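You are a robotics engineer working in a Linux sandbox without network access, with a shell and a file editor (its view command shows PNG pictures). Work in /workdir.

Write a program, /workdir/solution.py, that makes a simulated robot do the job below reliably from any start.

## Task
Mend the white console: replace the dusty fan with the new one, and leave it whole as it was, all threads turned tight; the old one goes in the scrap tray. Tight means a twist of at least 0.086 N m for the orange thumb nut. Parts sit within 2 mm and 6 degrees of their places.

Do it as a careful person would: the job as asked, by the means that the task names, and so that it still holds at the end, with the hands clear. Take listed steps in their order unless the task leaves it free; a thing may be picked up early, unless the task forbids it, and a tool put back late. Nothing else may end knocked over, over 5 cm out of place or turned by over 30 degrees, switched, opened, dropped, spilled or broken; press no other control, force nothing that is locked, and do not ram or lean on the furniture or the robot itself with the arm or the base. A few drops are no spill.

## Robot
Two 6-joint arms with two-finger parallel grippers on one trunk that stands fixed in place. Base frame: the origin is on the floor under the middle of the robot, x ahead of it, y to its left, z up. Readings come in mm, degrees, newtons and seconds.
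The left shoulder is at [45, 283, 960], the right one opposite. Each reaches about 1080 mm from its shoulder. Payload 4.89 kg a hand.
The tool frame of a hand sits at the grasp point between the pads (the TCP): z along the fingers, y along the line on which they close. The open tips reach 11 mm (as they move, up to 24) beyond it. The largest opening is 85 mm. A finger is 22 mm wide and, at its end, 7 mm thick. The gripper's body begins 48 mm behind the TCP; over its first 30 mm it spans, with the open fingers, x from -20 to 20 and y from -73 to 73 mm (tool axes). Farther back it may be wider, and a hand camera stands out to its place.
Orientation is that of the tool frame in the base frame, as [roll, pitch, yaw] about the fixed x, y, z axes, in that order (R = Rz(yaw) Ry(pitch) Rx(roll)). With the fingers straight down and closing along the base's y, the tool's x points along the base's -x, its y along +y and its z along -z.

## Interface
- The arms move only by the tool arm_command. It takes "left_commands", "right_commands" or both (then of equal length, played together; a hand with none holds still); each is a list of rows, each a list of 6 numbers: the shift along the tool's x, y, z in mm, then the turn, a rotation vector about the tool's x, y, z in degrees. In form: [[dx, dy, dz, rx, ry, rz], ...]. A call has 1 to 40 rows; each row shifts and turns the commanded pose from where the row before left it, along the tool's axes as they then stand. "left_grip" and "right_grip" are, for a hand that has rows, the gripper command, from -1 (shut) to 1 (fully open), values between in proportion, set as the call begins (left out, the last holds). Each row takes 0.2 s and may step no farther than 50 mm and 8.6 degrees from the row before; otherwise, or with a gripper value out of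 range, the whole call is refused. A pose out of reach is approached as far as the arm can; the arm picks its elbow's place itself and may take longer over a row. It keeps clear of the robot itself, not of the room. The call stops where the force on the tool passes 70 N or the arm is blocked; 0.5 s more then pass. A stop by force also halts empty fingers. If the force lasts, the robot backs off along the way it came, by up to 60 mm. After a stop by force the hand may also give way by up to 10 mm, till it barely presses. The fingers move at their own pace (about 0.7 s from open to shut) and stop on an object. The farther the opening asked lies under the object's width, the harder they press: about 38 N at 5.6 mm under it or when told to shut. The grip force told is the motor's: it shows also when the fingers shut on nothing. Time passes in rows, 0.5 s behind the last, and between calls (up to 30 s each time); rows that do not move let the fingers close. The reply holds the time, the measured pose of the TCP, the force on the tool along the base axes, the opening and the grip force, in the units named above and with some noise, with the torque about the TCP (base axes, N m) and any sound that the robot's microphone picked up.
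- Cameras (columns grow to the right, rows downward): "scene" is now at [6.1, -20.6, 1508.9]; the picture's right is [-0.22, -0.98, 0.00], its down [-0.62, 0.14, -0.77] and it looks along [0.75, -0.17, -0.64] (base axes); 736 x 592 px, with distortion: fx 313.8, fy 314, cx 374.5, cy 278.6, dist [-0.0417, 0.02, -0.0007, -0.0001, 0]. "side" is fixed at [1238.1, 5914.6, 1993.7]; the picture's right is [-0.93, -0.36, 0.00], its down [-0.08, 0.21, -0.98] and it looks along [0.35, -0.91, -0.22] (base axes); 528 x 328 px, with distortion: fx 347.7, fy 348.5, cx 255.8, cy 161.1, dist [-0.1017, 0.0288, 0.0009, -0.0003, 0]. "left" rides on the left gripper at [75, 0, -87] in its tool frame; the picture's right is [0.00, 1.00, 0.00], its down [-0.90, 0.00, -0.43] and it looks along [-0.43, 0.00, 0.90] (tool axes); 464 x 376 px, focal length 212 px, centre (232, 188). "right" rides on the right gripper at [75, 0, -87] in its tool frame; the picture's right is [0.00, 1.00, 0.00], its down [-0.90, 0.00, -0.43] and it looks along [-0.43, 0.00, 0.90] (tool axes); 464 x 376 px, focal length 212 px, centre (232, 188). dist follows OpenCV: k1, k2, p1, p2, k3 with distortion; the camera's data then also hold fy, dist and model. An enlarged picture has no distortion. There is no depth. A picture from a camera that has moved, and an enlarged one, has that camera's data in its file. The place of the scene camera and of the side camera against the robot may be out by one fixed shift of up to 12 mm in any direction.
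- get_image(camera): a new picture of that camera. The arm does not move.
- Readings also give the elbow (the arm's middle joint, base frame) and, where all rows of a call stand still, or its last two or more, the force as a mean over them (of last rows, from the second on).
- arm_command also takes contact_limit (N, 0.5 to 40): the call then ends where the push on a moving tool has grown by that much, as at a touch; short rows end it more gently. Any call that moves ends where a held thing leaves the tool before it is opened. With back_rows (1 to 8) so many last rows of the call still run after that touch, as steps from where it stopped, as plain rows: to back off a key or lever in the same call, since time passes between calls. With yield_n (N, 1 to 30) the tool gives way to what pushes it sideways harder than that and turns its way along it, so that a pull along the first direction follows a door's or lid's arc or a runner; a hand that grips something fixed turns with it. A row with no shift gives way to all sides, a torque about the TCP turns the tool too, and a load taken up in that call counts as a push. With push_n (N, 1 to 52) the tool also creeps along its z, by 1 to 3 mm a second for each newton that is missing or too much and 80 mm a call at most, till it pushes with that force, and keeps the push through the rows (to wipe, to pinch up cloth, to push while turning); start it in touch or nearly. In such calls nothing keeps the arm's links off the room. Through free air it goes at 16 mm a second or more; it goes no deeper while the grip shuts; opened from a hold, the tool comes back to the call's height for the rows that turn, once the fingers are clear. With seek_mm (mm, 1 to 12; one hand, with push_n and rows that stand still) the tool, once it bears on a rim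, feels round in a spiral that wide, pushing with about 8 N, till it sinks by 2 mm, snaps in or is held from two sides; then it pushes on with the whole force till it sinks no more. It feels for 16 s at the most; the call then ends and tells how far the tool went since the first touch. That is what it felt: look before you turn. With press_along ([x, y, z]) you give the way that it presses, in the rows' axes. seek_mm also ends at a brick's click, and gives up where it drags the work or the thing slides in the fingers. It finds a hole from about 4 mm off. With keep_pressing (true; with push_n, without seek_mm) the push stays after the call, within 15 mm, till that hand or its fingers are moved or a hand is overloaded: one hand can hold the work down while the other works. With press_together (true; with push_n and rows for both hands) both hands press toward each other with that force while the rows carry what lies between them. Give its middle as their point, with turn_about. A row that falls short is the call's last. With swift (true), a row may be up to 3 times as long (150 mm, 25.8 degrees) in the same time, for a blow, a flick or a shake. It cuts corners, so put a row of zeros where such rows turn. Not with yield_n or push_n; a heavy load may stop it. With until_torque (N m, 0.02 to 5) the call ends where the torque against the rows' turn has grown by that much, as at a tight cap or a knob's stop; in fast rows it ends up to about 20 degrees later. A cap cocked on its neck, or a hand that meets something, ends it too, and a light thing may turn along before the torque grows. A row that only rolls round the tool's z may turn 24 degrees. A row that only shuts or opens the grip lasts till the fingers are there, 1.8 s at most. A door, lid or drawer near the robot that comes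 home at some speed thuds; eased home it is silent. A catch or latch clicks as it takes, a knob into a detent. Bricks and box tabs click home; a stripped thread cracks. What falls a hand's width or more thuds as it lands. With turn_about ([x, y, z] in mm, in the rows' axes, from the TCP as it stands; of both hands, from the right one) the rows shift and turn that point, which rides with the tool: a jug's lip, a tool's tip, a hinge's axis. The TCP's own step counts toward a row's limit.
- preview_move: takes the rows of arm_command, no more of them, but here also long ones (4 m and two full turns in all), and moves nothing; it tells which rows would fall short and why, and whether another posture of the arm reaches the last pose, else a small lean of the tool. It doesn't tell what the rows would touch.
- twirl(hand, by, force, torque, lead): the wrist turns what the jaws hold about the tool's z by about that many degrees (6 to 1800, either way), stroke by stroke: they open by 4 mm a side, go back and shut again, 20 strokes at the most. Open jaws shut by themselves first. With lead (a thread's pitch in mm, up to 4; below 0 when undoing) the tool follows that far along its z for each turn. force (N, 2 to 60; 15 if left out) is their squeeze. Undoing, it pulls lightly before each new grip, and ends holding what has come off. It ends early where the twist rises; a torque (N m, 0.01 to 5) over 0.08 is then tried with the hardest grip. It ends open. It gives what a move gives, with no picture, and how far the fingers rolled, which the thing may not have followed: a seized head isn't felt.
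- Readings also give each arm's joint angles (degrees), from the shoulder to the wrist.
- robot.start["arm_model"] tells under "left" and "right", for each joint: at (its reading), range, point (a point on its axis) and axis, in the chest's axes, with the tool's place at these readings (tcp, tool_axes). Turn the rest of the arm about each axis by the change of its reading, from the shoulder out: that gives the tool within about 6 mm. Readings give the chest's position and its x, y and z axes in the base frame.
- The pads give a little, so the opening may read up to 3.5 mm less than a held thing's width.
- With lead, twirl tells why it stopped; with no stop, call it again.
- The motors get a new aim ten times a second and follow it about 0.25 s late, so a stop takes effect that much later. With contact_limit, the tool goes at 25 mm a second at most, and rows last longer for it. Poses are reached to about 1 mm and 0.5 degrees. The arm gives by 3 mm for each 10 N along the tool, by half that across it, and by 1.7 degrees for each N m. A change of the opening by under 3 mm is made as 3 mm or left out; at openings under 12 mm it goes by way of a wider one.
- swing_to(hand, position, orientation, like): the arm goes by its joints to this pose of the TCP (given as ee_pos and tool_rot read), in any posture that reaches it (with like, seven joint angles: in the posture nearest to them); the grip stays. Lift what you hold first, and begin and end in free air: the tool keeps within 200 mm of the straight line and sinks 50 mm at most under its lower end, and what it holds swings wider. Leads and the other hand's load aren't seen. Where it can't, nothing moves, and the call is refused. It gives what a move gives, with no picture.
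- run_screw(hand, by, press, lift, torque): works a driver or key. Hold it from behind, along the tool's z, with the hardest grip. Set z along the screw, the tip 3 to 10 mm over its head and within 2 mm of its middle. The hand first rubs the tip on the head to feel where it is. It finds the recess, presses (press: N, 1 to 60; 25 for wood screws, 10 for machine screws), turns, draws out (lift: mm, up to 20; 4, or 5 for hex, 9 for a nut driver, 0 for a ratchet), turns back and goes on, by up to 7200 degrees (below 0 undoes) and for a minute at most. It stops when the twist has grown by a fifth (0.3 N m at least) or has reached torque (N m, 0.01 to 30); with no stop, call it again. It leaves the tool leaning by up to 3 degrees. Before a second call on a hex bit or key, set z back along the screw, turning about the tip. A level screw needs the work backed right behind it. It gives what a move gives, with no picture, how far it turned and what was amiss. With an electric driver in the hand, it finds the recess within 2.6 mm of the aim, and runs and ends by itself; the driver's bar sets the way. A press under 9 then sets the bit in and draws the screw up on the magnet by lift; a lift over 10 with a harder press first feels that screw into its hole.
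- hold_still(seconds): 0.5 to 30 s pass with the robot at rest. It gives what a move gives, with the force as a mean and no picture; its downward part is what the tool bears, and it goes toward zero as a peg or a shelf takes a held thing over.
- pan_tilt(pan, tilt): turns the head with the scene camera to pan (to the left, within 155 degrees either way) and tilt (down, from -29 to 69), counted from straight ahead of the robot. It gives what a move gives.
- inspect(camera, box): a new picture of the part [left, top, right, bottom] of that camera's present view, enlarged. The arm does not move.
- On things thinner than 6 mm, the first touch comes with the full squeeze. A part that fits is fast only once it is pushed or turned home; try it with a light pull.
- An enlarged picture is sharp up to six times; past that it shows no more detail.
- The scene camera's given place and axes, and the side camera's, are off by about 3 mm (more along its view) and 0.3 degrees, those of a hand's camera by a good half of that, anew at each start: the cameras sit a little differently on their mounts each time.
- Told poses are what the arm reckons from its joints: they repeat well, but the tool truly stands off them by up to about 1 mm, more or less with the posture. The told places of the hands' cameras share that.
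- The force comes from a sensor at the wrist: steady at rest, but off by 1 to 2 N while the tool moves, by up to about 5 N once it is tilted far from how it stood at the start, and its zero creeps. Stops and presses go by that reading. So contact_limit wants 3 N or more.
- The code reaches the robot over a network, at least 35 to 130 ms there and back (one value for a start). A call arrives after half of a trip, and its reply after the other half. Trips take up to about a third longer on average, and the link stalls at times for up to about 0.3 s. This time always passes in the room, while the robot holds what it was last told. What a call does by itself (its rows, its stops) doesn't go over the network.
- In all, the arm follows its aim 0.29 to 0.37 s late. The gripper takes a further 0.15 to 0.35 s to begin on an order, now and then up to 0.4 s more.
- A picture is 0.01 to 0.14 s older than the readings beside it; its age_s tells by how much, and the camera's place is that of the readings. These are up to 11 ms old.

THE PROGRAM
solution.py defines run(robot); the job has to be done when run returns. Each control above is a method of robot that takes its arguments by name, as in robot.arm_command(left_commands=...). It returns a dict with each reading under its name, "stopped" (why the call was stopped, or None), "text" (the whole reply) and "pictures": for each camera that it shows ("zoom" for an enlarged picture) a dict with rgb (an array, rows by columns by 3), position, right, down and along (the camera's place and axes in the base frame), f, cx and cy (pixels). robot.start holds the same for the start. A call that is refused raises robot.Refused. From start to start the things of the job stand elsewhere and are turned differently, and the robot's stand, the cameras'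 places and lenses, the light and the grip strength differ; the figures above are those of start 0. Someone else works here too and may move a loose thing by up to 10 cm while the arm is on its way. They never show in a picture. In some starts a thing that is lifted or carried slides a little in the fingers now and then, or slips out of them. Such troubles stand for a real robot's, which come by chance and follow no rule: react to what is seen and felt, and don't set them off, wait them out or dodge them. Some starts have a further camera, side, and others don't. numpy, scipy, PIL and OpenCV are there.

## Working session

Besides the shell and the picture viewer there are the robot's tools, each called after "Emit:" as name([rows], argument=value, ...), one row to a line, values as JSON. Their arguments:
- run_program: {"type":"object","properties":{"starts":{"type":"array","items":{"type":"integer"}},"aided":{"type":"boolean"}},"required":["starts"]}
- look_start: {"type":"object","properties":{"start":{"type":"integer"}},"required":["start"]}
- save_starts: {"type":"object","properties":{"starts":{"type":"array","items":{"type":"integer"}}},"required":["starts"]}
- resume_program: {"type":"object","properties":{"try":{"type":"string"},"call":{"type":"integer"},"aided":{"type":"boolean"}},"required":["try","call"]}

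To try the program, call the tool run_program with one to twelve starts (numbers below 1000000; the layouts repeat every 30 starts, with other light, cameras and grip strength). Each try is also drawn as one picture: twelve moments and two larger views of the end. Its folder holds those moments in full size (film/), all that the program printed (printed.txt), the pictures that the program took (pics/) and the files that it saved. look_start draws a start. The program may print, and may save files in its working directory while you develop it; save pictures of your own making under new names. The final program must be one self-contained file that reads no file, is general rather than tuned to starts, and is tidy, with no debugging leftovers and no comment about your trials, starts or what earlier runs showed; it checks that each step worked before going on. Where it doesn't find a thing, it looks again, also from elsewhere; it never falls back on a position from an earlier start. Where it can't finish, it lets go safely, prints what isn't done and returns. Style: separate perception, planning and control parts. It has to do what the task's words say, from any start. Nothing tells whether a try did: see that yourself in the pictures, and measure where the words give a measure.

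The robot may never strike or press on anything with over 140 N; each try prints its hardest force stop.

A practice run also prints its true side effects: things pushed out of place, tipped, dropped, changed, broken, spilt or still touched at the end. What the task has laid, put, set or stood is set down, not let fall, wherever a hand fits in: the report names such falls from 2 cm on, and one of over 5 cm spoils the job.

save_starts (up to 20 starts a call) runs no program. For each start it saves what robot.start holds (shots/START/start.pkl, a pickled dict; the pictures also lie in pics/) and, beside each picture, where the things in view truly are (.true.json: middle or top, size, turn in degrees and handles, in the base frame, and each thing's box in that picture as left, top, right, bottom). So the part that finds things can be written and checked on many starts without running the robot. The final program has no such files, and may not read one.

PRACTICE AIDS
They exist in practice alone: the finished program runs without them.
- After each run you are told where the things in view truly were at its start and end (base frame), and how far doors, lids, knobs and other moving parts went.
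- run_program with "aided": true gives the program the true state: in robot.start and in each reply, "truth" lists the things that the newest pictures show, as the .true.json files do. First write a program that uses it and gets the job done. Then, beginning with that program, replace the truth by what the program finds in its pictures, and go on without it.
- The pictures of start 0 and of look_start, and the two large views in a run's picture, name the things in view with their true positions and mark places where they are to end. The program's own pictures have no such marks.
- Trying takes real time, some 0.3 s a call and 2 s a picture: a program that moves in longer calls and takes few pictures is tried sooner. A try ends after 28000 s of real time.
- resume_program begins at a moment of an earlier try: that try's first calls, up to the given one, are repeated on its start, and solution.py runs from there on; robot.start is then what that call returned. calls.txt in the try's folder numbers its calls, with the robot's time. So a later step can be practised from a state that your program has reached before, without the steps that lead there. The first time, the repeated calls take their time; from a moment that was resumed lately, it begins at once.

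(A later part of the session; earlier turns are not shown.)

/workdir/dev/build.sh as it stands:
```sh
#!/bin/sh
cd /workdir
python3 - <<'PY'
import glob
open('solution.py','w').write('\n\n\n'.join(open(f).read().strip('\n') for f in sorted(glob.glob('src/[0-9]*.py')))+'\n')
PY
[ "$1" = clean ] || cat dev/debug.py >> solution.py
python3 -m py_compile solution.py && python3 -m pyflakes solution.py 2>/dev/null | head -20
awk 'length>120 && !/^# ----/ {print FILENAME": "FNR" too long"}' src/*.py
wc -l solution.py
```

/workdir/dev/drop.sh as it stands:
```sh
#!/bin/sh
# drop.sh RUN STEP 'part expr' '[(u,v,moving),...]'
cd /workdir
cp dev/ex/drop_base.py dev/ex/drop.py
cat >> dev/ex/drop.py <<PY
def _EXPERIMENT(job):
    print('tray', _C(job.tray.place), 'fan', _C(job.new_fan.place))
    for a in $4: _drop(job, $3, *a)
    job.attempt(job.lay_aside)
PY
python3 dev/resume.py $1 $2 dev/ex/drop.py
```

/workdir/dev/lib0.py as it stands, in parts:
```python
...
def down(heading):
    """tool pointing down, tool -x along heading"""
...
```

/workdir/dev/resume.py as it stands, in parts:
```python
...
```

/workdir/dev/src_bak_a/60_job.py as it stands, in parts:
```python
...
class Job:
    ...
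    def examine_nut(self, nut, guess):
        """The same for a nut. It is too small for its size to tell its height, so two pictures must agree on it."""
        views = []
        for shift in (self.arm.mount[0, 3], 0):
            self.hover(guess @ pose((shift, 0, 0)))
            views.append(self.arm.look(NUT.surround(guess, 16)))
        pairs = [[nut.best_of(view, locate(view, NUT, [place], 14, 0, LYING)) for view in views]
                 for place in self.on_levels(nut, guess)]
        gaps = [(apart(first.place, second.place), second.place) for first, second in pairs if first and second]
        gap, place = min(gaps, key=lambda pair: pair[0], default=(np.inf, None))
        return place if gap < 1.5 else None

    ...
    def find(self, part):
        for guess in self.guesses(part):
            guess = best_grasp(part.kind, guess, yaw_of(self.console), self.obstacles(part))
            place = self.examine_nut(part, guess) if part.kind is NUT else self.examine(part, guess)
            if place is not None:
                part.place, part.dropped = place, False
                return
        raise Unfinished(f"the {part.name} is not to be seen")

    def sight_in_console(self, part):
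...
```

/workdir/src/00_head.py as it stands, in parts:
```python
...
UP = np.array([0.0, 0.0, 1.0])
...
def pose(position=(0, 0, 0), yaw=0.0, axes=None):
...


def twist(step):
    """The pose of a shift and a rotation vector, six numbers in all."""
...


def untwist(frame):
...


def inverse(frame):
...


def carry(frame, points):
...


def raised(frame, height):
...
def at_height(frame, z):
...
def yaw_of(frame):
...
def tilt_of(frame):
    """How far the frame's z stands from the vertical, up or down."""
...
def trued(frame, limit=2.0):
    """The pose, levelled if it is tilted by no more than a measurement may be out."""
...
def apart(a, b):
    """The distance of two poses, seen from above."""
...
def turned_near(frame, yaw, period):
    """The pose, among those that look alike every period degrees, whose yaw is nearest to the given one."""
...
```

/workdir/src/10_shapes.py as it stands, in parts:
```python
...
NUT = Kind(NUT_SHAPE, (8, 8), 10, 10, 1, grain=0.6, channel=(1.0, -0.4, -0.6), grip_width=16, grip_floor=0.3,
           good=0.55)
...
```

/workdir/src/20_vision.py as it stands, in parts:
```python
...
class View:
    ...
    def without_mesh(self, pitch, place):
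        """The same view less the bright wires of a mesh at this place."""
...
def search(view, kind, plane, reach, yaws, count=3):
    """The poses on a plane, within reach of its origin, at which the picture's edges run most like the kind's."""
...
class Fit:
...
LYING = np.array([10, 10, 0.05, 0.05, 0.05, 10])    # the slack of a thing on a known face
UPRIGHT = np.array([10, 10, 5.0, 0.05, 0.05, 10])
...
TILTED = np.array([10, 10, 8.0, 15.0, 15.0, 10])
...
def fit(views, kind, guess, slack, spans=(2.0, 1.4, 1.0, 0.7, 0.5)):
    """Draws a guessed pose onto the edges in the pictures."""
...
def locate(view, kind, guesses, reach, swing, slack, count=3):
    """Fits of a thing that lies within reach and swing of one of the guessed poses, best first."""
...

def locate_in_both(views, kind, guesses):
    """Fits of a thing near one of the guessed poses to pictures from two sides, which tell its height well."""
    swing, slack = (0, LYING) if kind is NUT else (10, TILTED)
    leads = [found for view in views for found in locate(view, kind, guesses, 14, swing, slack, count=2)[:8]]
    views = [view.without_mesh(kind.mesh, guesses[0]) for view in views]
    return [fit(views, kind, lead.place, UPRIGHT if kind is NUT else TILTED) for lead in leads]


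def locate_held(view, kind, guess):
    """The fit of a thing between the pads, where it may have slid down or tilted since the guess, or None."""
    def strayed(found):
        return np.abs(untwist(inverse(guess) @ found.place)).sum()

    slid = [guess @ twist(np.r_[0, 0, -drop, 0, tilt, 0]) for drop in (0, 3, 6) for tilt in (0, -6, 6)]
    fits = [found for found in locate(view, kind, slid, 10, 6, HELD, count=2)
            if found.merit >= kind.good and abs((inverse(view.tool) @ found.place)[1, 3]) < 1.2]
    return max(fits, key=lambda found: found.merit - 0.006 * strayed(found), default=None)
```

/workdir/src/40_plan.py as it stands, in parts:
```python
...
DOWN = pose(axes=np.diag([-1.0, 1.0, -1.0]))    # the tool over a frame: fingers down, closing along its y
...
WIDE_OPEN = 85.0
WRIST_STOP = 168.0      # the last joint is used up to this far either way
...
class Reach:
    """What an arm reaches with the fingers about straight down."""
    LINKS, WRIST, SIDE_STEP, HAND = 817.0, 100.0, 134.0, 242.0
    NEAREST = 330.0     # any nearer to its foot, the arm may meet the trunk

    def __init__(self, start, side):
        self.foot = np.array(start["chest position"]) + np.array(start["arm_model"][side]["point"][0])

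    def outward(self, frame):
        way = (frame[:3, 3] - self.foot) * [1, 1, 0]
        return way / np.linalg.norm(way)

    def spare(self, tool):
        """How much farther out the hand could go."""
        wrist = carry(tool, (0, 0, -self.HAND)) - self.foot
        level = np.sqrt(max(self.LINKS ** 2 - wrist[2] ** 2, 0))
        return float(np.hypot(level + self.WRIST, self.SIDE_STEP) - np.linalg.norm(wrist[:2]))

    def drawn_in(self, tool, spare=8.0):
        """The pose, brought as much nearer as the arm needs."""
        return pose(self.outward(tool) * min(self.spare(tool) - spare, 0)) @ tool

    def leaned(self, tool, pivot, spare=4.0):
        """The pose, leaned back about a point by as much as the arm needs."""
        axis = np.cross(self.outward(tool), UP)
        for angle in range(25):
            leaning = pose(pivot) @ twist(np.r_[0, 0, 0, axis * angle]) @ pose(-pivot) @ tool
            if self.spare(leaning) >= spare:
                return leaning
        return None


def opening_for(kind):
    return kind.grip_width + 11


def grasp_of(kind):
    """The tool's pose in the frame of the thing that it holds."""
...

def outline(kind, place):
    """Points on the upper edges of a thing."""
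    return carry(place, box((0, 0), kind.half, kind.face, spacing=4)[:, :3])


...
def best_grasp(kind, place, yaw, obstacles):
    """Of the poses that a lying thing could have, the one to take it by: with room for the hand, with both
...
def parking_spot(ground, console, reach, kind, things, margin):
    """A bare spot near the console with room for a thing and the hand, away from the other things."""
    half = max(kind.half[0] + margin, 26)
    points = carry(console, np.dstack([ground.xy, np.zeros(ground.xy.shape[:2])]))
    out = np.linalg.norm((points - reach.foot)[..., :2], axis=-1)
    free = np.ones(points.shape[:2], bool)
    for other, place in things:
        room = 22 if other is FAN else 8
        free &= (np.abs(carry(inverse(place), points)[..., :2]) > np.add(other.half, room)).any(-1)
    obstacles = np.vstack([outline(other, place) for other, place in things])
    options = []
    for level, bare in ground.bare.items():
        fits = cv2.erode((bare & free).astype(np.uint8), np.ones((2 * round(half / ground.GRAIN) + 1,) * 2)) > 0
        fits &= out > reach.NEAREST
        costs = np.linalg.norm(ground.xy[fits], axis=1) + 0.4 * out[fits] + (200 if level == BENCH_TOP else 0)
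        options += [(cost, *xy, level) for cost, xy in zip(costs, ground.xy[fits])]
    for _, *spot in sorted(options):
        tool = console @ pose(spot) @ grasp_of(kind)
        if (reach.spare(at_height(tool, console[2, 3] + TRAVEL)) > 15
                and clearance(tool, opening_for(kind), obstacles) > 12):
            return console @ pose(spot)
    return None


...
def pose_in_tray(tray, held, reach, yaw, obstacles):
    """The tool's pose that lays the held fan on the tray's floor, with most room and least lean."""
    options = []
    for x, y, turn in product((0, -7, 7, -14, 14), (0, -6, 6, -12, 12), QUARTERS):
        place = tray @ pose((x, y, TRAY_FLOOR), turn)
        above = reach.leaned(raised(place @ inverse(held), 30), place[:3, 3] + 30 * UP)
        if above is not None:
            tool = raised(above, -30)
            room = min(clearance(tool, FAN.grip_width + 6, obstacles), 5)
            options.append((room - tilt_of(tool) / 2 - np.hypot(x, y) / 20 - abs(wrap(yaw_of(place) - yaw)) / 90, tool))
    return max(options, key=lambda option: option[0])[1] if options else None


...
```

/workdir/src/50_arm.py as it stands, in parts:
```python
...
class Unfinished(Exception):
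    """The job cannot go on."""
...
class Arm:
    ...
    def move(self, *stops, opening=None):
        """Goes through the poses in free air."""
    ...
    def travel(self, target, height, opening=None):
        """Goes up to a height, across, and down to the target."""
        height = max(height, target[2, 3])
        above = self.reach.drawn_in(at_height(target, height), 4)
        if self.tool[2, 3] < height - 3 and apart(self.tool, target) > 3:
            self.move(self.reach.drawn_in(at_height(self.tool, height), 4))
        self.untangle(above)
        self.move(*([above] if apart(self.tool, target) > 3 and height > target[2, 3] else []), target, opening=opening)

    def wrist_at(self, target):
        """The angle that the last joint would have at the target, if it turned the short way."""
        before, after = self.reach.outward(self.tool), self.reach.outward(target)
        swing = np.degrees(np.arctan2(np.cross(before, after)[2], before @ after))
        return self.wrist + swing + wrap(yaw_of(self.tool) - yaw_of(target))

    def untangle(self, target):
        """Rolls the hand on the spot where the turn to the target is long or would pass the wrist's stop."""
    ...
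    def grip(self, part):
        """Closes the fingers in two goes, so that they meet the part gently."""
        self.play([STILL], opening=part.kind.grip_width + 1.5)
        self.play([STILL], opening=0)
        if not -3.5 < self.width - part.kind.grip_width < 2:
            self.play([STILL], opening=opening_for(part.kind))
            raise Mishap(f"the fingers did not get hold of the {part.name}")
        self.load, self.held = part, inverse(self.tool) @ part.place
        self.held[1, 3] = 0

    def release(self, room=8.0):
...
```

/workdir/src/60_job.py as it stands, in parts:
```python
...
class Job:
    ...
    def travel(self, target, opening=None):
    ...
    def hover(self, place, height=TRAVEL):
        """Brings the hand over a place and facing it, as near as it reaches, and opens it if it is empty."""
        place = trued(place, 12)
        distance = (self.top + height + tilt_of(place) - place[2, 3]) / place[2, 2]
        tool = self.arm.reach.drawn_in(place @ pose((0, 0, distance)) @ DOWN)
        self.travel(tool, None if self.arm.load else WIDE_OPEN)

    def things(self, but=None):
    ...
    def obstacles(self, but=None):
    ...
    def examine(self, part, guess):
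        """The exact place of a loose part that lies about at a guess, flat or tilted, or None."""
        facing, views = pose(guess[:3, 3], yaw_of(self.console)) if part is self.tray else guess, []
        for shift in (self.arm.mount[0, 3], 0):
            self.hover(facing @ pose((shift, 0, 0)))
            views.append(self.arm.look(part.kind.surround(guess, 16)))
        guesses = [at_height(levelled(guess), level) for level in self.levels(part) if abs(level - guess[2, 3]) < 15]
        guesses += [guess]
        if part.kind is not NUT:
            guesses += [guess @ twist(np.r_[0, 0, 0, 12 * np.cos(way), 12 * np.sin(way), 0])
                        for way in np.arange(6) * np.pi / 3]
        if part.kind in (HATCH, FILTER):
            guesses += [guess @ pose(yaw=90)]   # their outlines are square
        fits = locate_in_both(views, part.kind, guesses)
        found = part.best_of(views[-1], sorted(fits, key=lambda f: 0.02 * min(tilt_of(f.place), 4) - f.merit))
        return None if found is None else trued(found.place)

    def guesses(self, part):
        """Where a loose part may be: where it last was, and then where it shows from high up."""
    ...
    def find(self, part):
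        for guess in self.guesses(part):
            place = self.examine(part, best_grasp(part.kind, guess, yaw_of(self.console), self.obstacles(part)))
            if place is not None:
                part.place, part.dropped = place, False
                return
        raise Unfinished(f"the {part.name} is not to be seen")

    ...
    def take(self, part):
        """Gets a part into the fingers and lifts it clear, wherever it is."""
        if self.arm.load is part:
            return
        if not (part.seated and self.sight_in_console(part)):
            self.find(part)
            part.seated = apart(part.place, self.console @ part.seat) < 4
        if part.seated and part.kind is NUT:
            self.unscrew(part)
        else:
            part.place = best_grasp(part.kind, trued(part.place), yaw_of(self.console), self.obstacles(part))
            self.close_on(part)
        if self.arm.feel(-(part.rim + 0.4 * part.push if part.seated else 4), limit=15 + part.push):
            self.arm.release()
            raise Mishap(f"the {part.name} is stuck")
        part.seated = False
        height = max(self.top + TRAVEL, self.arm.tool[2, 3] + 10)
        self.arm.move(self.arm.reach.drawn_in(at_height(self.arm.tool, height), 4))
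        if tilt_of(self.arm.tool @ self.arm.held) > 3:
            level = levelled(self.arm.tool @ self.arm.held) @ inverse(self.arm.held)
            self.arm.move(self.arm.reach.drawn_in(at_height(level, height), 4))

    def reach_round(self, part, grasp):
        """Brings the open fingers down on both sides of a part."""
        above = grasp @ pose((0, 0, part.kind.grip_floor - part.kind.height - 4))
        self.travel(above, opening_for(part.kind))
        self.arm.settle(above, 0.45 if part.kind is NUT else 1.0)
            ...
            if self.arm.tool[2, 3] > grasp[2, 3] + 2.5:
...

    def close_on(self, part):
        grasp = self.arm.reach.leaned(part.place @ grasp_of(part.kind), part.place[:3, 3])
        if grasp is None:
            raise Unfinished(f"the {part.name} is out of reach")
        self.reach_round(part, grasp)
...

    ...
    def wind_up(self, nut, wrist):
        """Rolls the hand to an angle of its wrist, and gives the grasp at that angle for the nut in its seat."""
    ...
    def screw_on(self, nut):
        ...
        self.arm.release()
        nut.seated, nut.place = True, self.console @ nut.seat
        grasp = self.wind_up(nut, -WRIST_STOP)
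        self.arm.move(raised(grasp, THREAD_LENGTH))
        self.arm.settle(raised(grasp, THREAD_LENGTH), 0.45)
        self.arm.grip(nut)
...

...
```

Emit:
resume_program(try="020_start13", call=21, aided=true)

```text
start 13: the program ran to its end; ended at 298 s after 198 calls; force stops 0; side effects: none; picture: runs/024_start13/film.png
truly, at the start (base frame, mm): new fan middle [520.0, 134.0, 757.0], turned 48.0 degrees; fan hatch middle [746.0, -4.0, 821.0], turned -45.0 degrees; scrap top [661.0, 216.0, 754.0], turned -45.0 degrees; white console middle [746.0, -4.0, 784.0], turned -45.0 degrees; scrap tray middle [661.0, 216.0, 762.0], turned -45.0 degrees; yellow small plug middle [569.0, 358.0, 749.0], turned 135.0 degrees; blue flat plug middle [548.0, 391.0, 749.0], turned 135.0 degrees; console work board middle [767.0, 18.0, 749.0], turned -45.0 degrees; purple small plug middle [513.0, 410.0, 749.0], turned 135.0 degrees; red flat plug middle [493.0, 443.0, 749.0], turned 135.0 degrees; yellow lead middle [669.0, 458.0, 747.0]; green small plug middle [459.0, 463.0, 749.0], turned 135.0 degrees; blue lead middle [649.0, 492.0, 747.0]
truly, at the end (base frame, mm): new fan middle [519.0, 135.0, 757.0], turned 46.0 degrees; dust filter middle [746.0, -4.0, 807.0], turned -45.0 degrees; fan hatch middle [839.0, -139.0, 799.0], turned -45.0 degrees; scrap top [661.0, 216.0, 754.0], turned -45.0 degrees; white console middle [746.0, -4.0, 784.0], turned -45.0 degrees; console work board middle [767.0, 18.0, 749.0], turned -45.0 degrees; green lead middle [559.0, 563.0, 747.0]; green small plug middle [459.0, 463.0, 749.0], turned 135.0 degrees
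3.89
DROP hatch -40 0 0 -> [-39.62  -0.01  -3.7 ] y0.05 t0.13 tilt 2
    back in 16s, 13 calls, views 2-6 True [ 0.92  0.25 -0.33 -0.22 -0.24 -0.04] [-39.58  -0.04  16.3 ] y0.05 t0.13 tilt 2
DROP hatch -100 0 0 -> [-98.3    0.63   0.41] y0.05 t0.13 tilt 0
    back in 16s, 13 calls, views 7-11 True [-0.32  0.23 -0.44 -0.18 -0.05  0.1 ] [-98.26   0.61  18.41] y0.05 t0.13 tilt 0
DROP hatch -135 0 0 -> [-159.21  -10.66  -56.48] y-18.95 t0.13 tilt 30
    back in 37s, 25 calls, views 12-19 True [-0.3   0.22 -0.54 -0.01  0.06 -0.06] [-154.82   -9.34   18.51] y-18.95 t0.13 tilt 0
DROP hatch -160 -20 0 -> [-170.53  -29.04  -67.49] y169.05 t0.13 tilt 34
    back in 20s, 15 calls, views 20-24 True [ 0.28  0.2   0.83 -0.18 -0.26 -0.08] [-164.7   -27.74   20.5 ] y170.05 t0.13 tilt 0
DROP hatch -175 0 -1 -> [-117.39   -0.09    0.45] y0.05 t0.13 tilt 0
    back in 16s, 13 calls, views 25-29 True [ 0.86  0.25 -0.14  0.1   0.13 -0.1 ] [-117.35   -0.12   19.45] y0.05 t0.13 tilt 0
DROP hatch -190 -60 0 -> [-194.52  -60.19  -58.48] y2.05 t0.13 tilt 3
    back in 16s, 13 calls, views 30-34 True [ 1.15  0.27 -0.07 -0.07  0.1  -0.33] [-194.38  -58.88   16.52] y1.05 t0.13 tilt 3
DROP hatch -220 0 0 -> [-214.37   -0.82  -52.36] y2.05 t0.13 tilt 5
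    back in 18s, 14 calls, views 35-39 True [ 0.8   0.24 -0.   -0.02 -0.3  -0.11] [-214.23   -0.92   19.64] y2.05 t0.13 tilt 0
DROP hatch 135 0 1 -> [43.11  0.77 -3.87] y1.05 t0.13 tilt 2
    back in 16s, 13 calls, views 40-44 True [ 0.57  0.28  0.35  0.05 -0.75 -0.04] [43.15 -0.67 16.13] y1.05 t0.13 tilt 2
DROP hatch 160 -30 0 -> [161.81 -30.14 -68.14] y0.05 t0.13 tilt 40
Setback: the arm did not get to where it was sent.
Setback: the arm did not get to where it was sent.
Setback: the arm did not get to where it was sent.
Setback: the arm did not get to where it was sent.
Setback: the arm did not get to where it was sent.
Setback: the arm did not get to where it was sent.
Setback: the arm did not get to where it was sent.
Stopped: the arm did not get to where it was sent. Not done: experiment.
Setback: the arm did not get to where it was sent.
Setback: the arm did not get to where it was sent.
Setback: the arm did not get to where it was sent.
Setback: the arm did not get to where it was sent.
Setback: the arm did not get to where it was sent.
Setback: the arm did not get to where it was sent.
Setback: the arm did not get to where it was sent.
The hand is not clear: the arm did not get to where it was sent.
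time 298.0 calls 219 views 47
```

```bash
cd /workdir && dev/full 024_start13 'DROP hatch 160' 'zzz' 330 | grep -v "TRUE \(new\|dus\)" | head -40; dev/full 024_start13 'DROP hatch -135' 'DROP hatch -160' 200 | grep -v "TRUE \(new\|dus\)" | head -60
```

```text
DROP hatch 160 -30 [161.81 -30.14 -68.14] y0.05 t0.13 tilt 40
take hatch t254 #186
find hatch t254 #186
  #187 t256  n3 {'t_grip': 1.0} [160.84 -29.59 159.87] y-0.15 t0.39 j56 F [0.3, 0.3, -0.6] Tz 0.0 w 84.7 0.2 
    fit v46 HATCH [49.89 -2.84 -3.34] y90.06 t2.50 vs guess [-74.25  27.77  74.76   0.67   2.62  90.02] q [0.58, 0.58, 0.58, 0.57] seen 0.68 2.3s
examine hatch t256 #188
  #189 t261  n5 {'t_grip': 1.0} [ 263.19 -110.17  101.56] y0.10 t33.41 j35 F [-1.1, 0.5, -0.9] Tz -0.05 w 84.7 0.2  right hand out of reach, approached as far as the arm can: row 5 (row 5: joint 3 at its end (1 is at the shoulder); short by 29.0 mm and 7.0 degrees)
  #190 t262  n3 {} [ 263.19 -110.17  100.26] y0.10 t33.41 j35 F [-0.6, 0.7, -1.2] Tz -0.01 w 84.7 0.1 
!! examine Mishap the arm did not get to where it was sent
!! find Mishap the arm did not get to where it was sent
!! take Mishap the arm did not get to where it was sent
take hatch t262 #190
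find hatch t262 #190
  #191 t263  n2 {} [ 262.86 -111.67  109.76] y0.10 t33.41 j35 F [-1.6, -0.1, -1.2] Tz -0.12 w 84.7 0.2  right hand out of reach, approached as far as the arm can: row 1 (row 1: joint 3 at its end (1 is at the shoulder); short by 20.0 mm and 0.0 degrees)
  #192 t264  n3 {} [ 262.86 -111.67  110.26] y0.10 t33.41 j35 F [-1.6, 0.1, -1.1] Tz -0.1 w 84.7 0.0 
!! find Mishap the arm did not get to where it was sent
!! take Mishap the arm did not get to where it was sent
take hatch t264 #192
find hatch t264 #192
  #193 t265  n2 {} [ 261.68 -112.6   122.36] y0.40 t33.32 j35 F [-1.6, 0.0, -1.6] Tz -0.11 w 84.7 0.1  right hand out of reach, approached as far as the arm can: row 1 (row 1: joint 3 at its end (1 is at the shoulder); short by 13.0 mm and 0.0 degrees)
  #194 t266  n3 {} [ 261.68 -112.6   122.26] y0.40 t33.32 j35 F [-1.6, 0.2, -1.4] Tz -0.1 w 84.7 0.1 
!! find Mishap the arm did not get to where it was sent
!! take Mishap the arm did not get to where it was sent
take hatch t266 #194
find hatch t266 #194
  #195 t267  n1 {} [ 260.79 -114.53  133.56] y0.50 t33.13 j35 F [-1.3, 0.3, -1.7] Tz -0.06 w 84.7 0.0  right hand out of reach, approached as far as the arm can: row 1 (row 1: joint 3 at its end (1 is at the shoulder); short by 25.0 mm and 0.0 degrees)
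  #196 t268  n3 {} [ 260.43 -113.89  133.36] y0.50 t33.13 j35 F [-1.0, -0.1, -1.3] Tz -0.07 w 84.7 0.1 
!! find Mishap the arm did not get to where it was sent
!! take Mishap the arm did not get to where it was sent
take hatch t268 #196
find hatch t268 #196
  #197 t269  n1 {} [ 259.11 -114.97  141.36] y0.50 t33.04 j35 F [-1.5, 0.6, -1.8] Tz -0.08 w 84.7 0.0  right hand out of reach, approached as far as the arm can: row 1 (row 1: joint 3 at its end (1 is at the shoulder); short by 18.0 mm and 0.0 degrees)
  #198 t270  n3 {} [ 259.18 -114.89  141.36] y0.50 t33.04 j35 F [-1.2, 0.6, -1.8] Tz -0.06 w 84.7 0.0 
!! find Mishap the arm did not get to where it was sent
!! take Mishap the arm did not get to where it was sent
take hatch t270 #198
find hatch t270 #198
  #199 t271  n1 {} [ 258.7  -116.25  150.26] y0.00 t32.94 j35 F [-1.2, 0.0, -1.4] Tz -0.07 w 84.7 0.1  right hand out of reach, approached as far as the arm can: row 1 (row 1: joint 3 at its end (1 is at the shoulder); short by 10.0 mm and 0.0 degrees)
  #200 t272  n3 {} [ 258.7  -116.25  150.26] y0.00 t32.94 j35 F [-0.8, -0.1, -1.4] Tz -0.03 w 84.7 0.0 
!! find Mishap the arm did not get to where it was sent
DROP hatch -135 0 [-159.21  -10.66  -56.48] y-18.95 t0.13 tilt 30
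take hatch t94 #67
find hatch t94 #67
  #68 t95  n3 {'t_grip': 1.0} [-135.68   -0.11  159.58] y-0.25 t0.27 j76 F [0.3, 0.1, -0.5] Tz -0.02 w 85.1 0.1 
    fit v13 HATCH [-165.06   -9.64   -9.67] y-15.49 t9.93 vs guess [  7.54  -8.69  68.02  -1.17 -10.02 -15.42] q [0.59, 0.57, 0.57, 0.56] seen 0.91 2.3s
examine hatch t95 #69
  #70 t100  n7 {} [-136.03   -0.32  159.58] y161.55 t0.41 j-85 F [0.3, 0.8, -0.7] Tz 0.0 w 85.1 0.0 
  #71 t102  n4 {'t_grip': 1.0} [-292.61   11.52   79.51] y160.84 t30.26 j-66 F [1.0, -0.4, -0.4] Tz -0.04 w 85.1 0.1 
  #73 t103  n2 {'t_grip': 1.0} [-212.12  -11.46   80.52] y161.54 t29.57 j-73 F [-0.2, 1.0, 0.2] Tz -0.05 w 85.1 0.1 
    fit v14 HATCH [-155.56  -10.27  -17.04] y161.33 t29.51 vs guess [  0.67  -0.17 -11.33  -8.87  28.27   2.31] q [1.0, 1.0, 1.0, 1.0] seen 0.91 0.5s
    fit v15 HATCH [-154.18   -9.94  -17.  ] y161.22 t29.57 vs guess [ -0.53  -0.93 -11.29  -8.85  28.33   2.21] q [1.0, 1.0, 1.0, 1.0] seen 0.91 0.5s
  #75 t105  n2 {} [-211.75  -11.49  160.82] y161.24 t29.62 j-73 F [0.6, 0.1, -0.8] Tz -0.06 w 85.1 0.1 
  #76 t107  n7 {} [-211.75  -11.35  160.32] y2.51 t29.60 j88 F [0.5, 0.2, 0.4] Tz -0.05 w 85.1 0.0 
  #77 t110  n4 {'t_grip': 1.0} [-46.72   0.4  160.81] y0.15 t0.11 j70 F [-0.2, 0.9, -0.6] Tz -0.01 w 85.1 0.0 
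    fit v16 HATCH [-160.22  -10.11  -11.17] y-17.39 t11.25 vs guess [-76.44  -9.41  66.53  -1.09 -11.37 -17.26] q [0.57, 0.55, 0.51, 0.5] seen 0.76 2.2s
examine hatch t110 #78
  #79 t116  n7 {} [-45.87   0.26 160.61] y161.45 t0.24 j-92 F [0.3, 0.3, -0.2] Tz -0.04 w 85.1 0.0 
  #80 t118  n6 {'t_grip': 1.0} [-292.47   10.81   79.2 ] y161.14 t29.95 j-66 F [1.3, -0.1, -0.3] Tz -0.1 w 85.1 0.0 
  #82 t119  n2 {'t_grip': 1.0} [-210.49  -10.26   80.42] y161.24 t29.66 j-73 F [0.8, 0.4, -0.7] Tz -0.09 w 85.1 0.1 
    fit v17 HATCH [-155.04  -10.3   -16.82] y161.31 t29.48 vs guess [  0.16  -0.08 -11.11  -8.92  28.22   2.29] q [1.0, 1.0, 1.0, 1.0] seen 0.91 0.5s
    fit v18 HATCH [-153.93  -10.44  -16.51] y161.23 t29.55 vs guess [ -0.94  -0.31 -10.8   -8.79  28.33   2.19] q [1.0, 1.0, 1.0, 1.0] seen 0.91 0.5s
close_on hatch t119 #83
  #84 t122  n2 {'t_grip': -0.41} [-177.93   -9.02   24.15] y161.44 t29.57 j-76 F [0.0, 0.4, 0.6] Tz -0.03 w 25.3 0.0 
  #85 t123  n3 {} [-178.22  -10.43   24.05] y161.24 t29.53 j-76 F [0.2, 0.3, -0.3] Tz -0.04 w 25.3 0.0 
  #86 t125  n4 {'_limit': 6} [-170.68   -9.91   10.94] y161.24 t29.53 j-76 F [0.6, 0.8, 0.6] Tz -0.09 w 24.9 0.0 
  #87 t126  n1 {'t_grip': -0.64} [-170.68   -9.91   10.84] y161.24 t29.53 j-76 F [0.8, 1.1, 0.6] Tz -0.11 w 14.8 0.0 
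  #88 t127  n1 {'t_grip': -1.0} [-170.68   -9.91   10.84] y161.24 t29.53 j-76 F [0.9, 0.7, 0.7] Tz -0.11 w 14.1 35.4 
      TRUE fan hatch [-159.21   -9.25  -56.48] y-18.95 t0.13 tilt 30 {}
    held [-0.11  0.   -0.53  0.2   0.01  0.03]
  #89 t128  n2 {'_limit': 40} [-170.6   -10.13   14.54] y161.24 t29.53 j-76 F [0.9, 0.8, -0.3] Tz -0.12 w 14.1 34.6 
      TRUE fan hatch [-158.5    -9.96  -52.49] y-18.95 t0.13 tilt 30 {}
  #90 t129  n1 {} [-170.74  -10.11   50.04] y161.24 t29.50 j-76 F [1.3, 0.9, -1.0] Tz -0.12 w 14.1 34.4 
      TRUE fan hatch [-159.84  -10.01  -17.48] y-18.95 t0.13 tilt 30 {}
  #91 t130  n4 {} [-155.4   -10.02   50.41] y161.25 t0.27 j-84 F [-0.1, 0.6, -1.3] Tz -0.03 w 14.1 35.2 
      TRUE fan hatch [-154.82   -9.34   18.51] y-18.95 t0.13 tilt 0 {}
measure_held  t130 #91
    fit v19 HATCH [-154.66   -9.87   18.46] y161.21 t0.23 vs guess [-0.19  0.22 -0.02 -0.21  0.04 -0.09] q [0.96, 0.96, 0.96, 0.96] seen 0.57 0.4s
    held [-0.3   0.22 -0.54 -0.01  0.06 -0.06]
take hatch t130 #92
  #93 t133  n7 {} [-154.83  -10.02   50.21] y0.25 t0.35 j77 F [0.0, 0.4, -0.7] Tz 0.0 w 14.1 34.7 
      TRUE fan hatch [-154.82   -9.34   18.51] y-179.95 t0.13 tilt 0 {}
  #94 t134  n1 {} [-160.41  -19.86   50.71] y-0.25 t0.35 j78 F [0.4, 0.2, -1.2] Tz 0.0 w 14.1 34.8 
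      TRUE fan hatch [-160.47  -19.25   18.51] y-179.95 t0.13 tilt 0 {}
  #95 t135  n3 {'t_grip': -0.2} [-160.48  -19.79   50.91] y-0.25 t0.35 j78 F [0.5, 0.5, -0.5] Tz 0.01 w 34.0 0.1 
      TRUE fan hatch [-170.53  -29.04  -67.49] y169.05 t0.13 tilt 34 {}
  #96 t138  n5 {'t_grip': 1.0} [-160.48  -19.79   50.91] y-0.25 t0.35 j78 F [0.6, 0.4, -0.7] Tz 0.01 w 84.7 0.1 
DROP hatch -160 -20 [-170.53  -29.04  -67.49] y169.05 t0.13 tilt 34
```

```bash
cd /workdir && python3 - <<'EOF'
def sub(path, old, new):
    s=open(path).read()
    assert s.count(old)==1,(path,old,s.count(old))
    open(path,'w').write(s.replace(old,new))
P='src/40_plan.py'
sub(P,'''    """What an arm reaches with the fingers about straight down."""''','''    """What an arm reaches with the fingers pointing down, more or less."""''')
sub(P,'''        level = np.sqrt(max(self.LINKS ** 2 - wrist[2] ** 2, 0))
        return float(np.hypot(level + self.WRIST, self.SIDE_STEP) - np.linalg.norm(wrist[:2]))
''','''        lean = np.arctan2(tool[:3, 2] @ self.outward(tool), -tool[2, 2])
        level = np.sqrt(max(self.LINKS ** 2 - (wrist[2] - self.WRIST * np.sin(lean)) ** 2, 0))
        return float(np.hypot(level + self.WRIST * np.cos(lean), self.SIDE_STEP) - np.linalg.norm(wrist[:2]))
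''')
EOF
cat > dev/ex/reach.py <<'EOF'
def _EXPERIMENT(job):
    arm=job.arm; R=arm.reach; print('foot',R.foot, 'top', job.top)
    def ok(T):
        r=job.robot.r.preview_move(right_commands=[[float(x) for x in untwist(inverse(arm.tool)@T)]])
        return r['text']
    T=arm.tool; print(ok(raised(T,10))); print(ok(pose((600,0,0))@T))
    good=lambda T: 'short' not in ok(T).lower().replace('no row would fall short','') and 'meet' not in ok(T)
    import re
    def good(T):
        t=ok(T); return not re.search('short by|would meet|out of reach',t)
    for h in (-45,50,160):
        out=[]
        for b in (-30,0,30,50,70):
            lo,hi=150,420
            for _ in range(6):
                m=(lo+hi)/2
                if good(at_height(pose(R.foot,b)@pose((m,0,0),-45-b),job.top+h)@DOWN): hi=m
                else: lo=m
            out.append((b,round(hi)))
        print('inner',h,out)
    for tilt,way in ((0,0),(40,0),(40,90),(40,180),(40,270),(20,90),(20,270),(40,45),(40,135)):
        lo,hi=500,1150
        f=lambda m: at_height(pose(R.foot,10)@pose((m,0,0)),job.top+50)@twist(np.r_[0,0,0,tilt*np.cos(np.radians(way)),tilt*np.sin(np.radians(way)),0])@pose(yaw=-55)@DOWN
        for _ in range(9):
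            m=(lo+hi)/2
            if good(f(m)): lo=m
            else: hi=m
        print('outer',tilt,way,round(lo),'spare %.1f'%R.spare(f(lo)))
EOF
python3 dev/resume.py 020_start13 2 dev/ex/reach.py
```

```text
1563 solution.py
try 020_start13 call 21
```

Emit:
resume_program(try="020_start13", call=21, aided=true)

```text
start 13: the program ran to its end; ended at 45 s after 174 calls; force stops 0; side effects: none; picture: runs/025_start13/film.png
truly, at the start (base frame, mm): new fan middle [520.0, 134.0, 757.0], turned 48.0 degrees; fan hatch middle [746.0, -4.0, 821.0], turned -45.0 degrees; scrap top [661.0, 216.0, 754.0], turned -45.0 degrees; white console middle [746.0, -4.0, 784.0], turned -45.0 degrees; scrap tray middle [661.0, 216.0, 762.0], turned -45.0 degrees; yellow small plug middle [569.0, 358.0, 749.0], turned 135.0 degrees; blue flat plug middle [548.0, 391.0, 749.0], turned 135.0 degrees; console work board middle [767.0, 18.0, 749.0], turned -45.0 degrees; purple small plug middle [513.0, 410.0, 749.0], turned 135.0 degrees; red flat plug middle [493.0, 443.0, 749.0], turned 135.0 degrees; yellow lead middle [669.0, 458.0, 747.0]; green small plug middle [459.0, 463.0, 749.0], turned 135.0 degrees; blue lead middle [649.0, 492.0, 747.0]
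truly, at the end (base frame, mm): new fan middle [520.0, 134.0, 757.0], turned 48.0 degrees; fan hatch middle [746.0, -4.0, 821.0], turned -45.0 degrees; scrap top [661.0, 216.0, 754.0], turned -45.0 degrees; white console middle [746.0, -4.0, 784.0], turned -45.0 degrees; console work board middle [767.0, 18.0, 749.0], turned -45.0 degrees; console leaflet middle [1046.0, 167.0, 873.0], turned -38.0 degrees; green lead middle [559.0, 563.0, 747.0]; green small plug middle [459.0, 463.0, 749.0], turned 135.0 degrees
foot [  60.  -419.9  960. ] top 817.6050067953659
every row is in reach
right hand would fall short: row 1 (row 1: joint 3 at its end (1 is at the shoulder); short by 593.0 mm and 0.0 degrees; no clear posture reaches the last pose from here)
inner -45 [(-30, 272), (0, 272), (30, 272), (50, 272), (70, 420)]
inner 50 [(-30, 222), (0, 230), (30, 209), (50, 205), (70, 209)]
inner 160 [(-30, 201), (0, 213), (30, 171), (50, 188), (70, 196)]
outer 0 0 918 spare -4.6
outer 40 0 906 spare 2.0
outer 40 90 737 spare -4.5
outer 40 180 913 spare -4.3
outer 40 270 1061 spare -2.5
outer 20 90 825 spare -4.5
outer 20 270 1000 spare -2.8
outer 40 45 781 spare 2.9
outer 40 135 788 spare -4.7
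time 45.0 calls 22 views 0
```

```bash
cd /workdir && python3 - <<'EOF'
def sub(path, old, new):
    s=open(path).read()
    assert s.count(old)==1,(path,old,s.count(old))
    open(path,'w').write(s.replace(old,new))
def cut(path, a, b, new):
    s=open(path).read(); i=s.index(a); j=s.index(b,i)
    open(path,'w').write(s[:i]+new+s[j:])
P='src/40_plan.py'; J='src/60_job.py'; A='src/50_arm.py'; V='src/20_vision.py'
cut(P,'    def drawn_in(self','def opening_for','''    def drawn_in(self, tool, spare=8.0):
        """The pose, brought as much nearer as the arm needs, and no nearer than it can come."""
        too_near = self.NEAREST - np.linalg.norm((tool[:3, 3] - self.foot)[:2])
        return pose(self.outward(tool) * max(min(self.spare(tool) - spare, 0), too_near)) @ tool

    def leaned(self, tool, pivot, most=25.0):
        """The pose, leaned back about a point by as much as the arm needs, up to a limit."""
        axis = np.cross(self.outward(tool), UP)
        for angle in range(int(most) + 1):
            leaning = pose(pivot) @ twist(np.r_[0, 0, 0, axis * angle]) @ pose(-pivot) @ tool
            if self.spare(leaning) >= 4:
                break
        return leaning


''')
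sub(P,'NEAREST = 330.0     # any nearer to its foot, the arm may meet the trunk','NEAREST = 240.0     # any nearer to its foot, the hand would meet the robot')
sub(P,'fits &= out > reach.NEAREST','fits &= out > reach.NEAREST + 100')
sub(P,'        if above is not None:\n','        if reach.spare(above) > 0:\n')
sub(J,'''        if grasp is None:
''','''        if self.arm.reach.spare(grasp) < 0:
''')
sub(J,'''        tool = self.arm.reach.drawn_in(place @ pose((0, 0, distance)) @ DOWN)
        self.travel(tool, None if self.arm.load else WIDE_OPEN)
''','''        tool = self.arm.reach.leaned(place @ pose((0, 0, distance)) @ DOWN, place[:3, 3], tilt_of(place))
        self.travel(self.arm.reach.drawn_in(tool), None if self.arm.load else WIDE_OPEN)
''')
cut(A,'        height = max(height, target[2, 3])','    def wrist_at','''        if self.tool[2, 3] < height - 3 and apart(self.tool, target) > 3:
            self.move(self.reach.drawn_in(at_height(self.tool, height), 4))
        above = self.reach.drawn_in(at_height(target, max(height, target[2, 3])), 4)
        self.untangle(above)
        self.move(*([above] if apart(self.tool, target) > 3 and height > target[2, 3] else []), target, opening=opening)

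''')
cut(V,'def locate_in_both','def locate_held','''def locate_in_both(views, kind, guesses):
    """Fits of a thing near one of the guessed poses on which two pictures from different places agree."""
    swing, slack = (0, LYING) if kind is NUT else (10, TILTED)
    leads = [found.place for view in views for found in locate(view, kind, guesses, 14, swing, slack, count=2)[:8]]
    views, fits = [view.without_mesh(kind.mesh, guesses[0]) for view in views], []
    for lead in leads:
        if kind is NUT:     # too small for its size in one picture to tell its height
            lead = fit(views, kind, lead, UPRIGHT).place
        first, last = (fit([view], kind, lead, slack) for view in views)
        gap = np.linalg.norm((first.place - last.place)[:3, 3])
        if gap < 4:
            fits.append(Fit(last.place, (first.merit + last.merit) / 2 - 0.03 * gap, seen=1.0))
    return fits


''')
sub(J,'''            place = self.examine(part, best_grasp(part.kind, guess, yaw_of(self.console), self.obstacles(part)))
            if place is not None:
                part.place, part.dropped = place, False
                return
''','''            guess = best_grasp(part.kind, guess, yaw_of(self.console), self.obstacles(part))
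            for side in (0, 180):
                place = self.examine(part, guess @ pose(yaw=side))
                if place is not None:
                    part.place, part.dropped = turned_near(place, yaw_of(part.place), part.kind.period), False
                    return
''')
sub(J,'''        facing, views = pose(guess[:3, 3], yaw_of(self.console)) if part is self.tray else guess, []
        for shift in (self.arm.mount[0, 3], 0):
            self.hover(facing @ pose((shift, 0, 0)))
''','''        views = []
        for shift in (self.arm.mount[0, 3], 0):
            self.hover(guess @ pose((shift, 0, 0)))
''')
sub(J,'''            part.place = best_grasp(part.kind, trued(part.place), yaw_of(self.console), self.obstacles(part))
            self.close_on(part)
''','''            self.close_on(part)
''')
sub(J,'''        grasp = self.arm.reach.leaned(part.place @ grasp_of(part.kind), part.place[:3, 3])
''','''        place = best_grasp(part.kind, trued(part.place), yaw_of(self.console), self.obstacles(part))
        part.place = turned_near(place, yaw_of(part.place), 180) if part.kind is not NUT else place
        grasp = self.arm.reach.leaned(place @ grasp_of(part.kind), place[:3, 3])
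''')
EOF
dev/drop.sh 020_start13 2 job.hatch '[(160,-30,0),(-135,0,0),(135,30,0),(145,0,0),(-150,-80,0),(0,-100,0),(-270,0,0),(-250,-60,0)]'
```

```text
1573 solution.py
try 020_start13 call 21
```

Emit:
resume_program(try="020_start13", call=21, aided=true)

```text
start 13: the program ran to its end; ended at 110 s after 59 calls; force stops 0; side effects: none; picture: runs/026_start13/film.png
truly, at the start (base frame, mm): new fan middle [520.0, 134.0, 757.0], turned 48.0 degrees; fan hatch middle [746.0, -4.0, 821.0], turned -45.0 degrees; scrap top [661.0, 216.0, 754.0], turned -45.0 degrees; white console middle [746.0, -4.0, 784.0], turned -45.0 degrees; scrap tray middle [661.0, 216.0, 762.0], turned -45.0 degrees; yellow small plug middle [569.0, 358.0, 749.0], turned 135.0 degrees; blue flat plug middle [548.0, 391.0, 749.0], turned 135.0 degrees; console work board middle [767.0, 18.0, 749.0], turned -45.0 degrees; purple small plug middle [513.0, 410.0, 749.0], turned 135.0 degrees; red flat plug middle [493.0, 443.0, 749.0], turned 135.0 degrees; yellow lead middle [669.0, 458.0, 747.0]; green small plug middle [459.0, 463.0, 749.0], turned 135.0 degrees; blue lead middle [649.0, 492.0, 747.0]
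truly, at the end (base frame, mm): new fan middle [520.0, 134.0, 757.0], turned 48.0 degrees; dust filter middle [746.0, -4.0, 807.0], turned -45.0 degrees; fan hatch middle [851.0, -135.0, 797.0], turned -45.0 degrees; scrap top [661.0, 216.0, 754.0], turned -45.0 degrees; white console middle [746.0, -4.0, 784.0], turned -45.0 degrees; console work board middle [767.0, 18.0, 749.0], turned -45.0 degrees; green lead middle [559.0, 563.0, 747.0]; green small plug middle [459.0, 463.0, 749.0], turned 135.0 degrees; console leaflet middle [1046.0, 167.0, 873.0], turned -38.0 degrees
tray [-215.82   94.48  -67.12] y-0.08 t0.96 fan [-258.73  -62.08  -68.56] y2.89 t3.89
DROP hatch 160 -30 0 -> [167.46 -18.82 -68.13] y0.05 t0.13 tilt 38
Setback: the arm did not get to where it was sent.
Setback: the arm did not get to where it was sent.
Setback: the arm did not get to where it was sent.
Setback: the arm did not get to where it was sent.
Setback: the arm did not get to where it was sent.
Setback: the arm did not get to where it was sent.
Setback: the arm did not get to where it was sent.
Stopped: the arm did not get to where it was sent. Not done: experiment.
Setback: the arm did not get to where it was sent.
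time 110.1 calls 80 views 17
```

```bash
cd /workdir && dev/full 026_start13 'DROP hatch 160' 'zzz' 330 | grep -v "TRUE \(new\|dus\)" | head -36
```

```text
DROP hatch 160 -30 [167.46 -18.82 -68.13] y0.05 t0.13 tilt 38
take hatch t51 #33
find hatch t51 #33
  #34 t52  n3 {'t_grip': 1.0} [160.14 -31.72 159.26] y0.15 t0.30 j55 F [-0.2, -0.1, -1.5] Tz -0.02 w 84.7 0.1 
    fit v3 HATCH [55.92 -0.98 -0.15] y-90.12 t7.30 vs guess [-67.6   32.09  77.96  -6.42   4.77 -90.06] q [0.65, 0.62, 0.61, 0.61] seen 0.74 2.3s
examine hatch t52 #35
  #36 t57  n4 {'t_grip': 1.0} [313.64 -67.42 103.02] y9.20 t30.57 j30 F [0.2, 1.0, -1.1] Tz 0.0 w 84.7 0.1 
  #38 t58  n2 {'t_grip': 1.0} [240.7  -41.52  93.49] y6.51 t33.27 j35 F [-1.4, -0.3, -0.7] Tz -0.11 w 84.7 0.0 
    fit v4 HATCH [162.22 -18.15 -29.56] y-0.10 t37.72 vs guess [ 0.27  0.7  -0.17  0.04 -0.29 -0.05] q [0.96, 0.91, 0.91, 0.9] seen 0.91 0.5s
    fit v5 HATCH [161.45 -18.6  -29.12] y-0.06 t37.79 vs guess [-0.61  0.25 -0.29 -0.04 -0.21 -0.01] q [0.99, 0.99, 0.99, 0.99] seen 0.91 0.5s
close_on hatch t58 #39
  #40 t62  n3 {'t_grip': -0.41} [192.47 -32.68  57.5 ] y2.41 t36.44 j39 F [-1.5, 0.3, -0.7] Tz -0.1 w 25.6 0.1  right hand out of reach, approached as far as the arm can: row 2 (row 2: joint 3 at its end (1 is at the shoulder); short by 11.0 mm and 2.0 degrees)
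  #41 t63  n3 {} [192.54 -32.75  57.5 ] y2.41 t36.44 j39 F [-1.3, 0.6, -0.9] Tz -0.06 w 25.6 0.2 
!! close_on Mishap the arm did not get to where it was sent
!! take Mishap the arm did not get to where it was sent
take hatch t63 #41
find hatch t63 #41
examine hatch t63 #41
  #42 t65  n3 {'t_grip': 1.0} [312.65 -67.13 101.62] y9.20 t30.17 j30 F [-0.6, 0.5, -1.1] Tz -0.06 w 85.1 0.1 
  #44 t66  n2 {'t_grip': 1.0} [238.51 -41.6   93.3 ] y6.31 t33.52 j35 F [-0.5, -0.4, -0.6] Tz -0.07 w 85.1 0.1 
    fit v6 HATCH [161.49 -18.25 -28.81] y-0.04 t37.70 vs guess [-0.16  0.35  0.27  0.11 -0.09  0.01] q [0.96, 0.96, 0.96, 0.96] seen 0.91 0.5s
    fit v7 HATCH [161.19 -18.37 -28.91] y-0.03 t37.82 vs guess [-0.34  0.23  0.01 -0.    0.03  0.02] q [0.99, 0.99, 0.99, 0.99] seen 0.91 0.5s
close_on hatch t66 #45
  #46 t69  n3 {'t_grip': -0.41} [191.83 -33.04  57.2 ] y2.31 t36.23 j39 F [-1.1, 0.5, -0.9] Tz -0.06 w 25.3 0.0  right hand out of reach, approached as far as the arm can: row 2 (row 2: joint 3 at its end (1 is at the shoulder); short by 11.0 mm and 2.0 degrees)
  #47 t70  n3 {} [191.83 -33.04  57.3 ] y2.31 t36.23 j39 F [-1.3, 0.6, -1.1] Tz -0.07 w 25.3 0.1 
!! close_on Mishap the arm did not get to where it was sent
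!! take Mishap the arm did not get to where it was sent
take hatch t70 #47
find hatch t70 #47
examine hatch t70 #47
  #48 t72  n3 {'t_grip': 1.0} [312.51 -65.72 102.02] y8.90 t30.36 j30 F [-0.7, 0.9, -1.6] Tz -0.05 w 85.1 0.0 
  #50 t73  n2 {'t_grip': 1.0} [237.52 -41.46  94.  ] y6.31 t33.49 j35 F [-1.2, 0.0, -1.1] Tz -0.12 w 85.1 0.2 
    fit v8 HATCH [161.76 -18.3  -28.85] y-0.09 t37.68 vs guess [ 0.42  0.07  0.39  0.1  -0.14 -0.05] q [0.97, 0.97, 0.97, 0.97] seen 0.91 0.5s
    fit v9 HATCH [161.49 -18.25 -28.73] y-0.05 t37.79 vs guess [ 0.14  0.11  0.33  0.01 -0.04 -0.02] q [0.99, 0.99, 0.99, 0.99] seen 0.91 0.5s
close_on hatch t73 #51
  #52 t76  n3 {'t_grip': -0.41} [184.03 -31.9   48.22] y1.41 t36.60 j40 F [-1.5, -0.1, -0.4] Tz -0.11 w 25.3 0.1  right hand out of reach, approached as far as the arm can: row 3 (row 3: joint 3 at its end (1 is at the shoulder); short by 42.0 mm and 0.0 degrees)
```

```bash
cd /workdir && python3 - <<'EOF'
def sub(path, old, new):
    s=open(path).read()
    assert s.count(old)==1,(path,old,s.count(old))
    open(path,'w').write(s.replace(old,new))
def cut(path, a, b, new):
    s=open(path).read(); i=s.index(a); j=s.index(b,i)
    open(path,'w').write(s[:i]+new+s[j:])
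P='src/40_plan.py'; J='src/60_job.py'; A='src/50_arm.py'; V='src/20_vision.py'
cut(P,'        wrist = carry(tool, (0, 0, -self.HAND))','    def drawn_in','''        wrist = carry(tool, (0, 0, -self.HAND)) - self.foot
        out = max(np.hypot(*wrist[:2]), self.SIDE_STEP)
        bearing = np.arctan2(wrist[1], wrist[0]) + np.sign(self.foot[1]) * np.arcsin(self.SIDE_STEP / out)
        lean = np.arctan2(tool[:2, 2] @ (np.cos(bearing), np.sin(bearing)), -tool[2, 2])
        level = np.sqrt(max(self.LINKS ** 2 - (wrist[2] - self.WRIST * np.sin(lean)) ** 2, 0))
        return float(np.hypot(level + self.WRIST * np.cos(lean), self.SIDE_STEP) - out)

''')
sub(P,'''    def leaned(self, tool, pivot, most=25.0):''','''    def leaned(self, tool, pivot, most=30.0):''')
sub(P,'if self.spare(leaning) >= 4:','if self.spare(leaning) >= 6:')
sub(J,'''        grasp = self.arm.reach.leaned(place @ grasp_of(part.kind), place[:3, 3])
        if self.arm.reach.spare(grasp) < 0:
            raise Unfinished(f"the {part.name} is out of reach")
        self.reach_round(part, grasp)
''','''        above = self.arm.reach.leaned(place @ grasp_of(part.kind) @ approach_of(part.kind), place[:3, 3])
        if self.arm.reach.spare(above) < 0:
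            raise Unfinished(f"the {part.name} is out of reach")
        self.reach_round(part, above @ inverse(approach_of(part.kind)))
''')
sub(J,'above = grasp @ pose((0, 0, part.kind.grip_floor - part.kind.height - 4))','above = grasp @ approach_of(part.kind)')
sub(P,'''def outline(kind, place):''','''def approach_of(kind):
    """Where the tool stands, seen from its grasp, with the finger tips just over the thing."""
    return pose((0, 0, kind.grip_floor - kind.height - 4))


def outline(kind, place):''')
EOF
python3 - <<'EOF'
exec(open('/workdir/dev/tv.py').read().replace("'dev'","'/workdir/dev'").replace("src/","/workdir/src/"))
R=Reach.__new__(Reach); R.foot=np.array([60,-419.9,960.])
for tilt,way,m in ((0,0,918),(40,0,906),(40,90,737),(40,180,913),(40,270,1061),(20,90,825),(20,270,1000),(40,45,781),(40,135,788)):
    T=at_height(pose(R.foot,10)@pose((m,0,0)),817.6+50)@twist(np.r_[0,0,0,tilt*np.cos(np.radians(way)),tilt*np.sin(np.radians(way)),0])@pose(yaw=-55)@DOWN
    print(tilt,way,'%.1f'%R.spare(T))
EOF
dev/drop.sh 020_start13 2 job.hatch '[(160,-30,0),(-135,0,0),(135,30,0),(145,0,0),(-150,-80,0),(0,-100,0),(-270,0,0),(-250,-60,0)]'
```

```text
0 0 -4.9
40 0 -4.2
40 90 -3.6
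40 180 -4.9
40 270 -2.0
20 90 -4.3
20 270 -2.6
40 45 -4.2
40 135 -3.7
1580 solution.py
try 020_start13 call 21
```

```bash
cd /workdir && cat > dev/ed.py <<'EOF'
def sub(path, old, new):
    s=open(path).read()
    assert s.count(old)==1,(path,old,s.count(old))
    open(path,'w').write(s.replace(old,new))
def cut(path, a, b, new):
    s=open(path).read(); i=s.index(a); j=s.index(b,i)
    open(path,'w').write(s[:i]+new+s[j:])
H='src/00_head.py'; S='src/10_shapes.py'; V='src/20_vision.py'; T='src/30_spot.py'; P='src/40_plan.py'; A='src/50_arm.py'; J='src/60_job.py'
EOF
python3 - <<'EOF'
exec(open('dev/ed.py').read())
sub(A,'''        self.load, self.held = part, inverse(self.tool) @ part.place
        self.held[1, 3] = 0
''','''        self.load, self.held = part, squared(inverse(self.tool) @ part.place)
''')
sub(P,'''def outline(kind, place):''','''def squared(held):
    """A thing's pose in the tool's frame once the pads have pushed it to their middle and in line with them."""
    turn = Rotation.from_rotvec(np.cross(held[:3, 1], (0, np.sign(held[1, 1]), 0)))
    return pose(held[:3, 3] * [1, 0, 1], axes=turn.as_matrix() @ held[:3, :3])


def outline(kind, place):''')
sub(J,'''        nut.seated, nut.place = True, self.console @ nut.seat
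        grasp = self.wind_up(nut, -WRIST_STOP)
''','''        grasp = self.wind_up(nut, -WRIST_STOP)
        nut.seated, nut.place = True, grasp @ inverse(grasp_of(NUT))
''')
EOF
dev/drop.sh 020_start13 2 job.hatch '[(160,-30,0),(-135,0,0),(135,30,0),(145,0,0),(-150,-80,0),(0,-100,0),(-270,0,0),(-250,-60,0)]'
```

```text
1585 solution.py
try 020_start13 call 21
```

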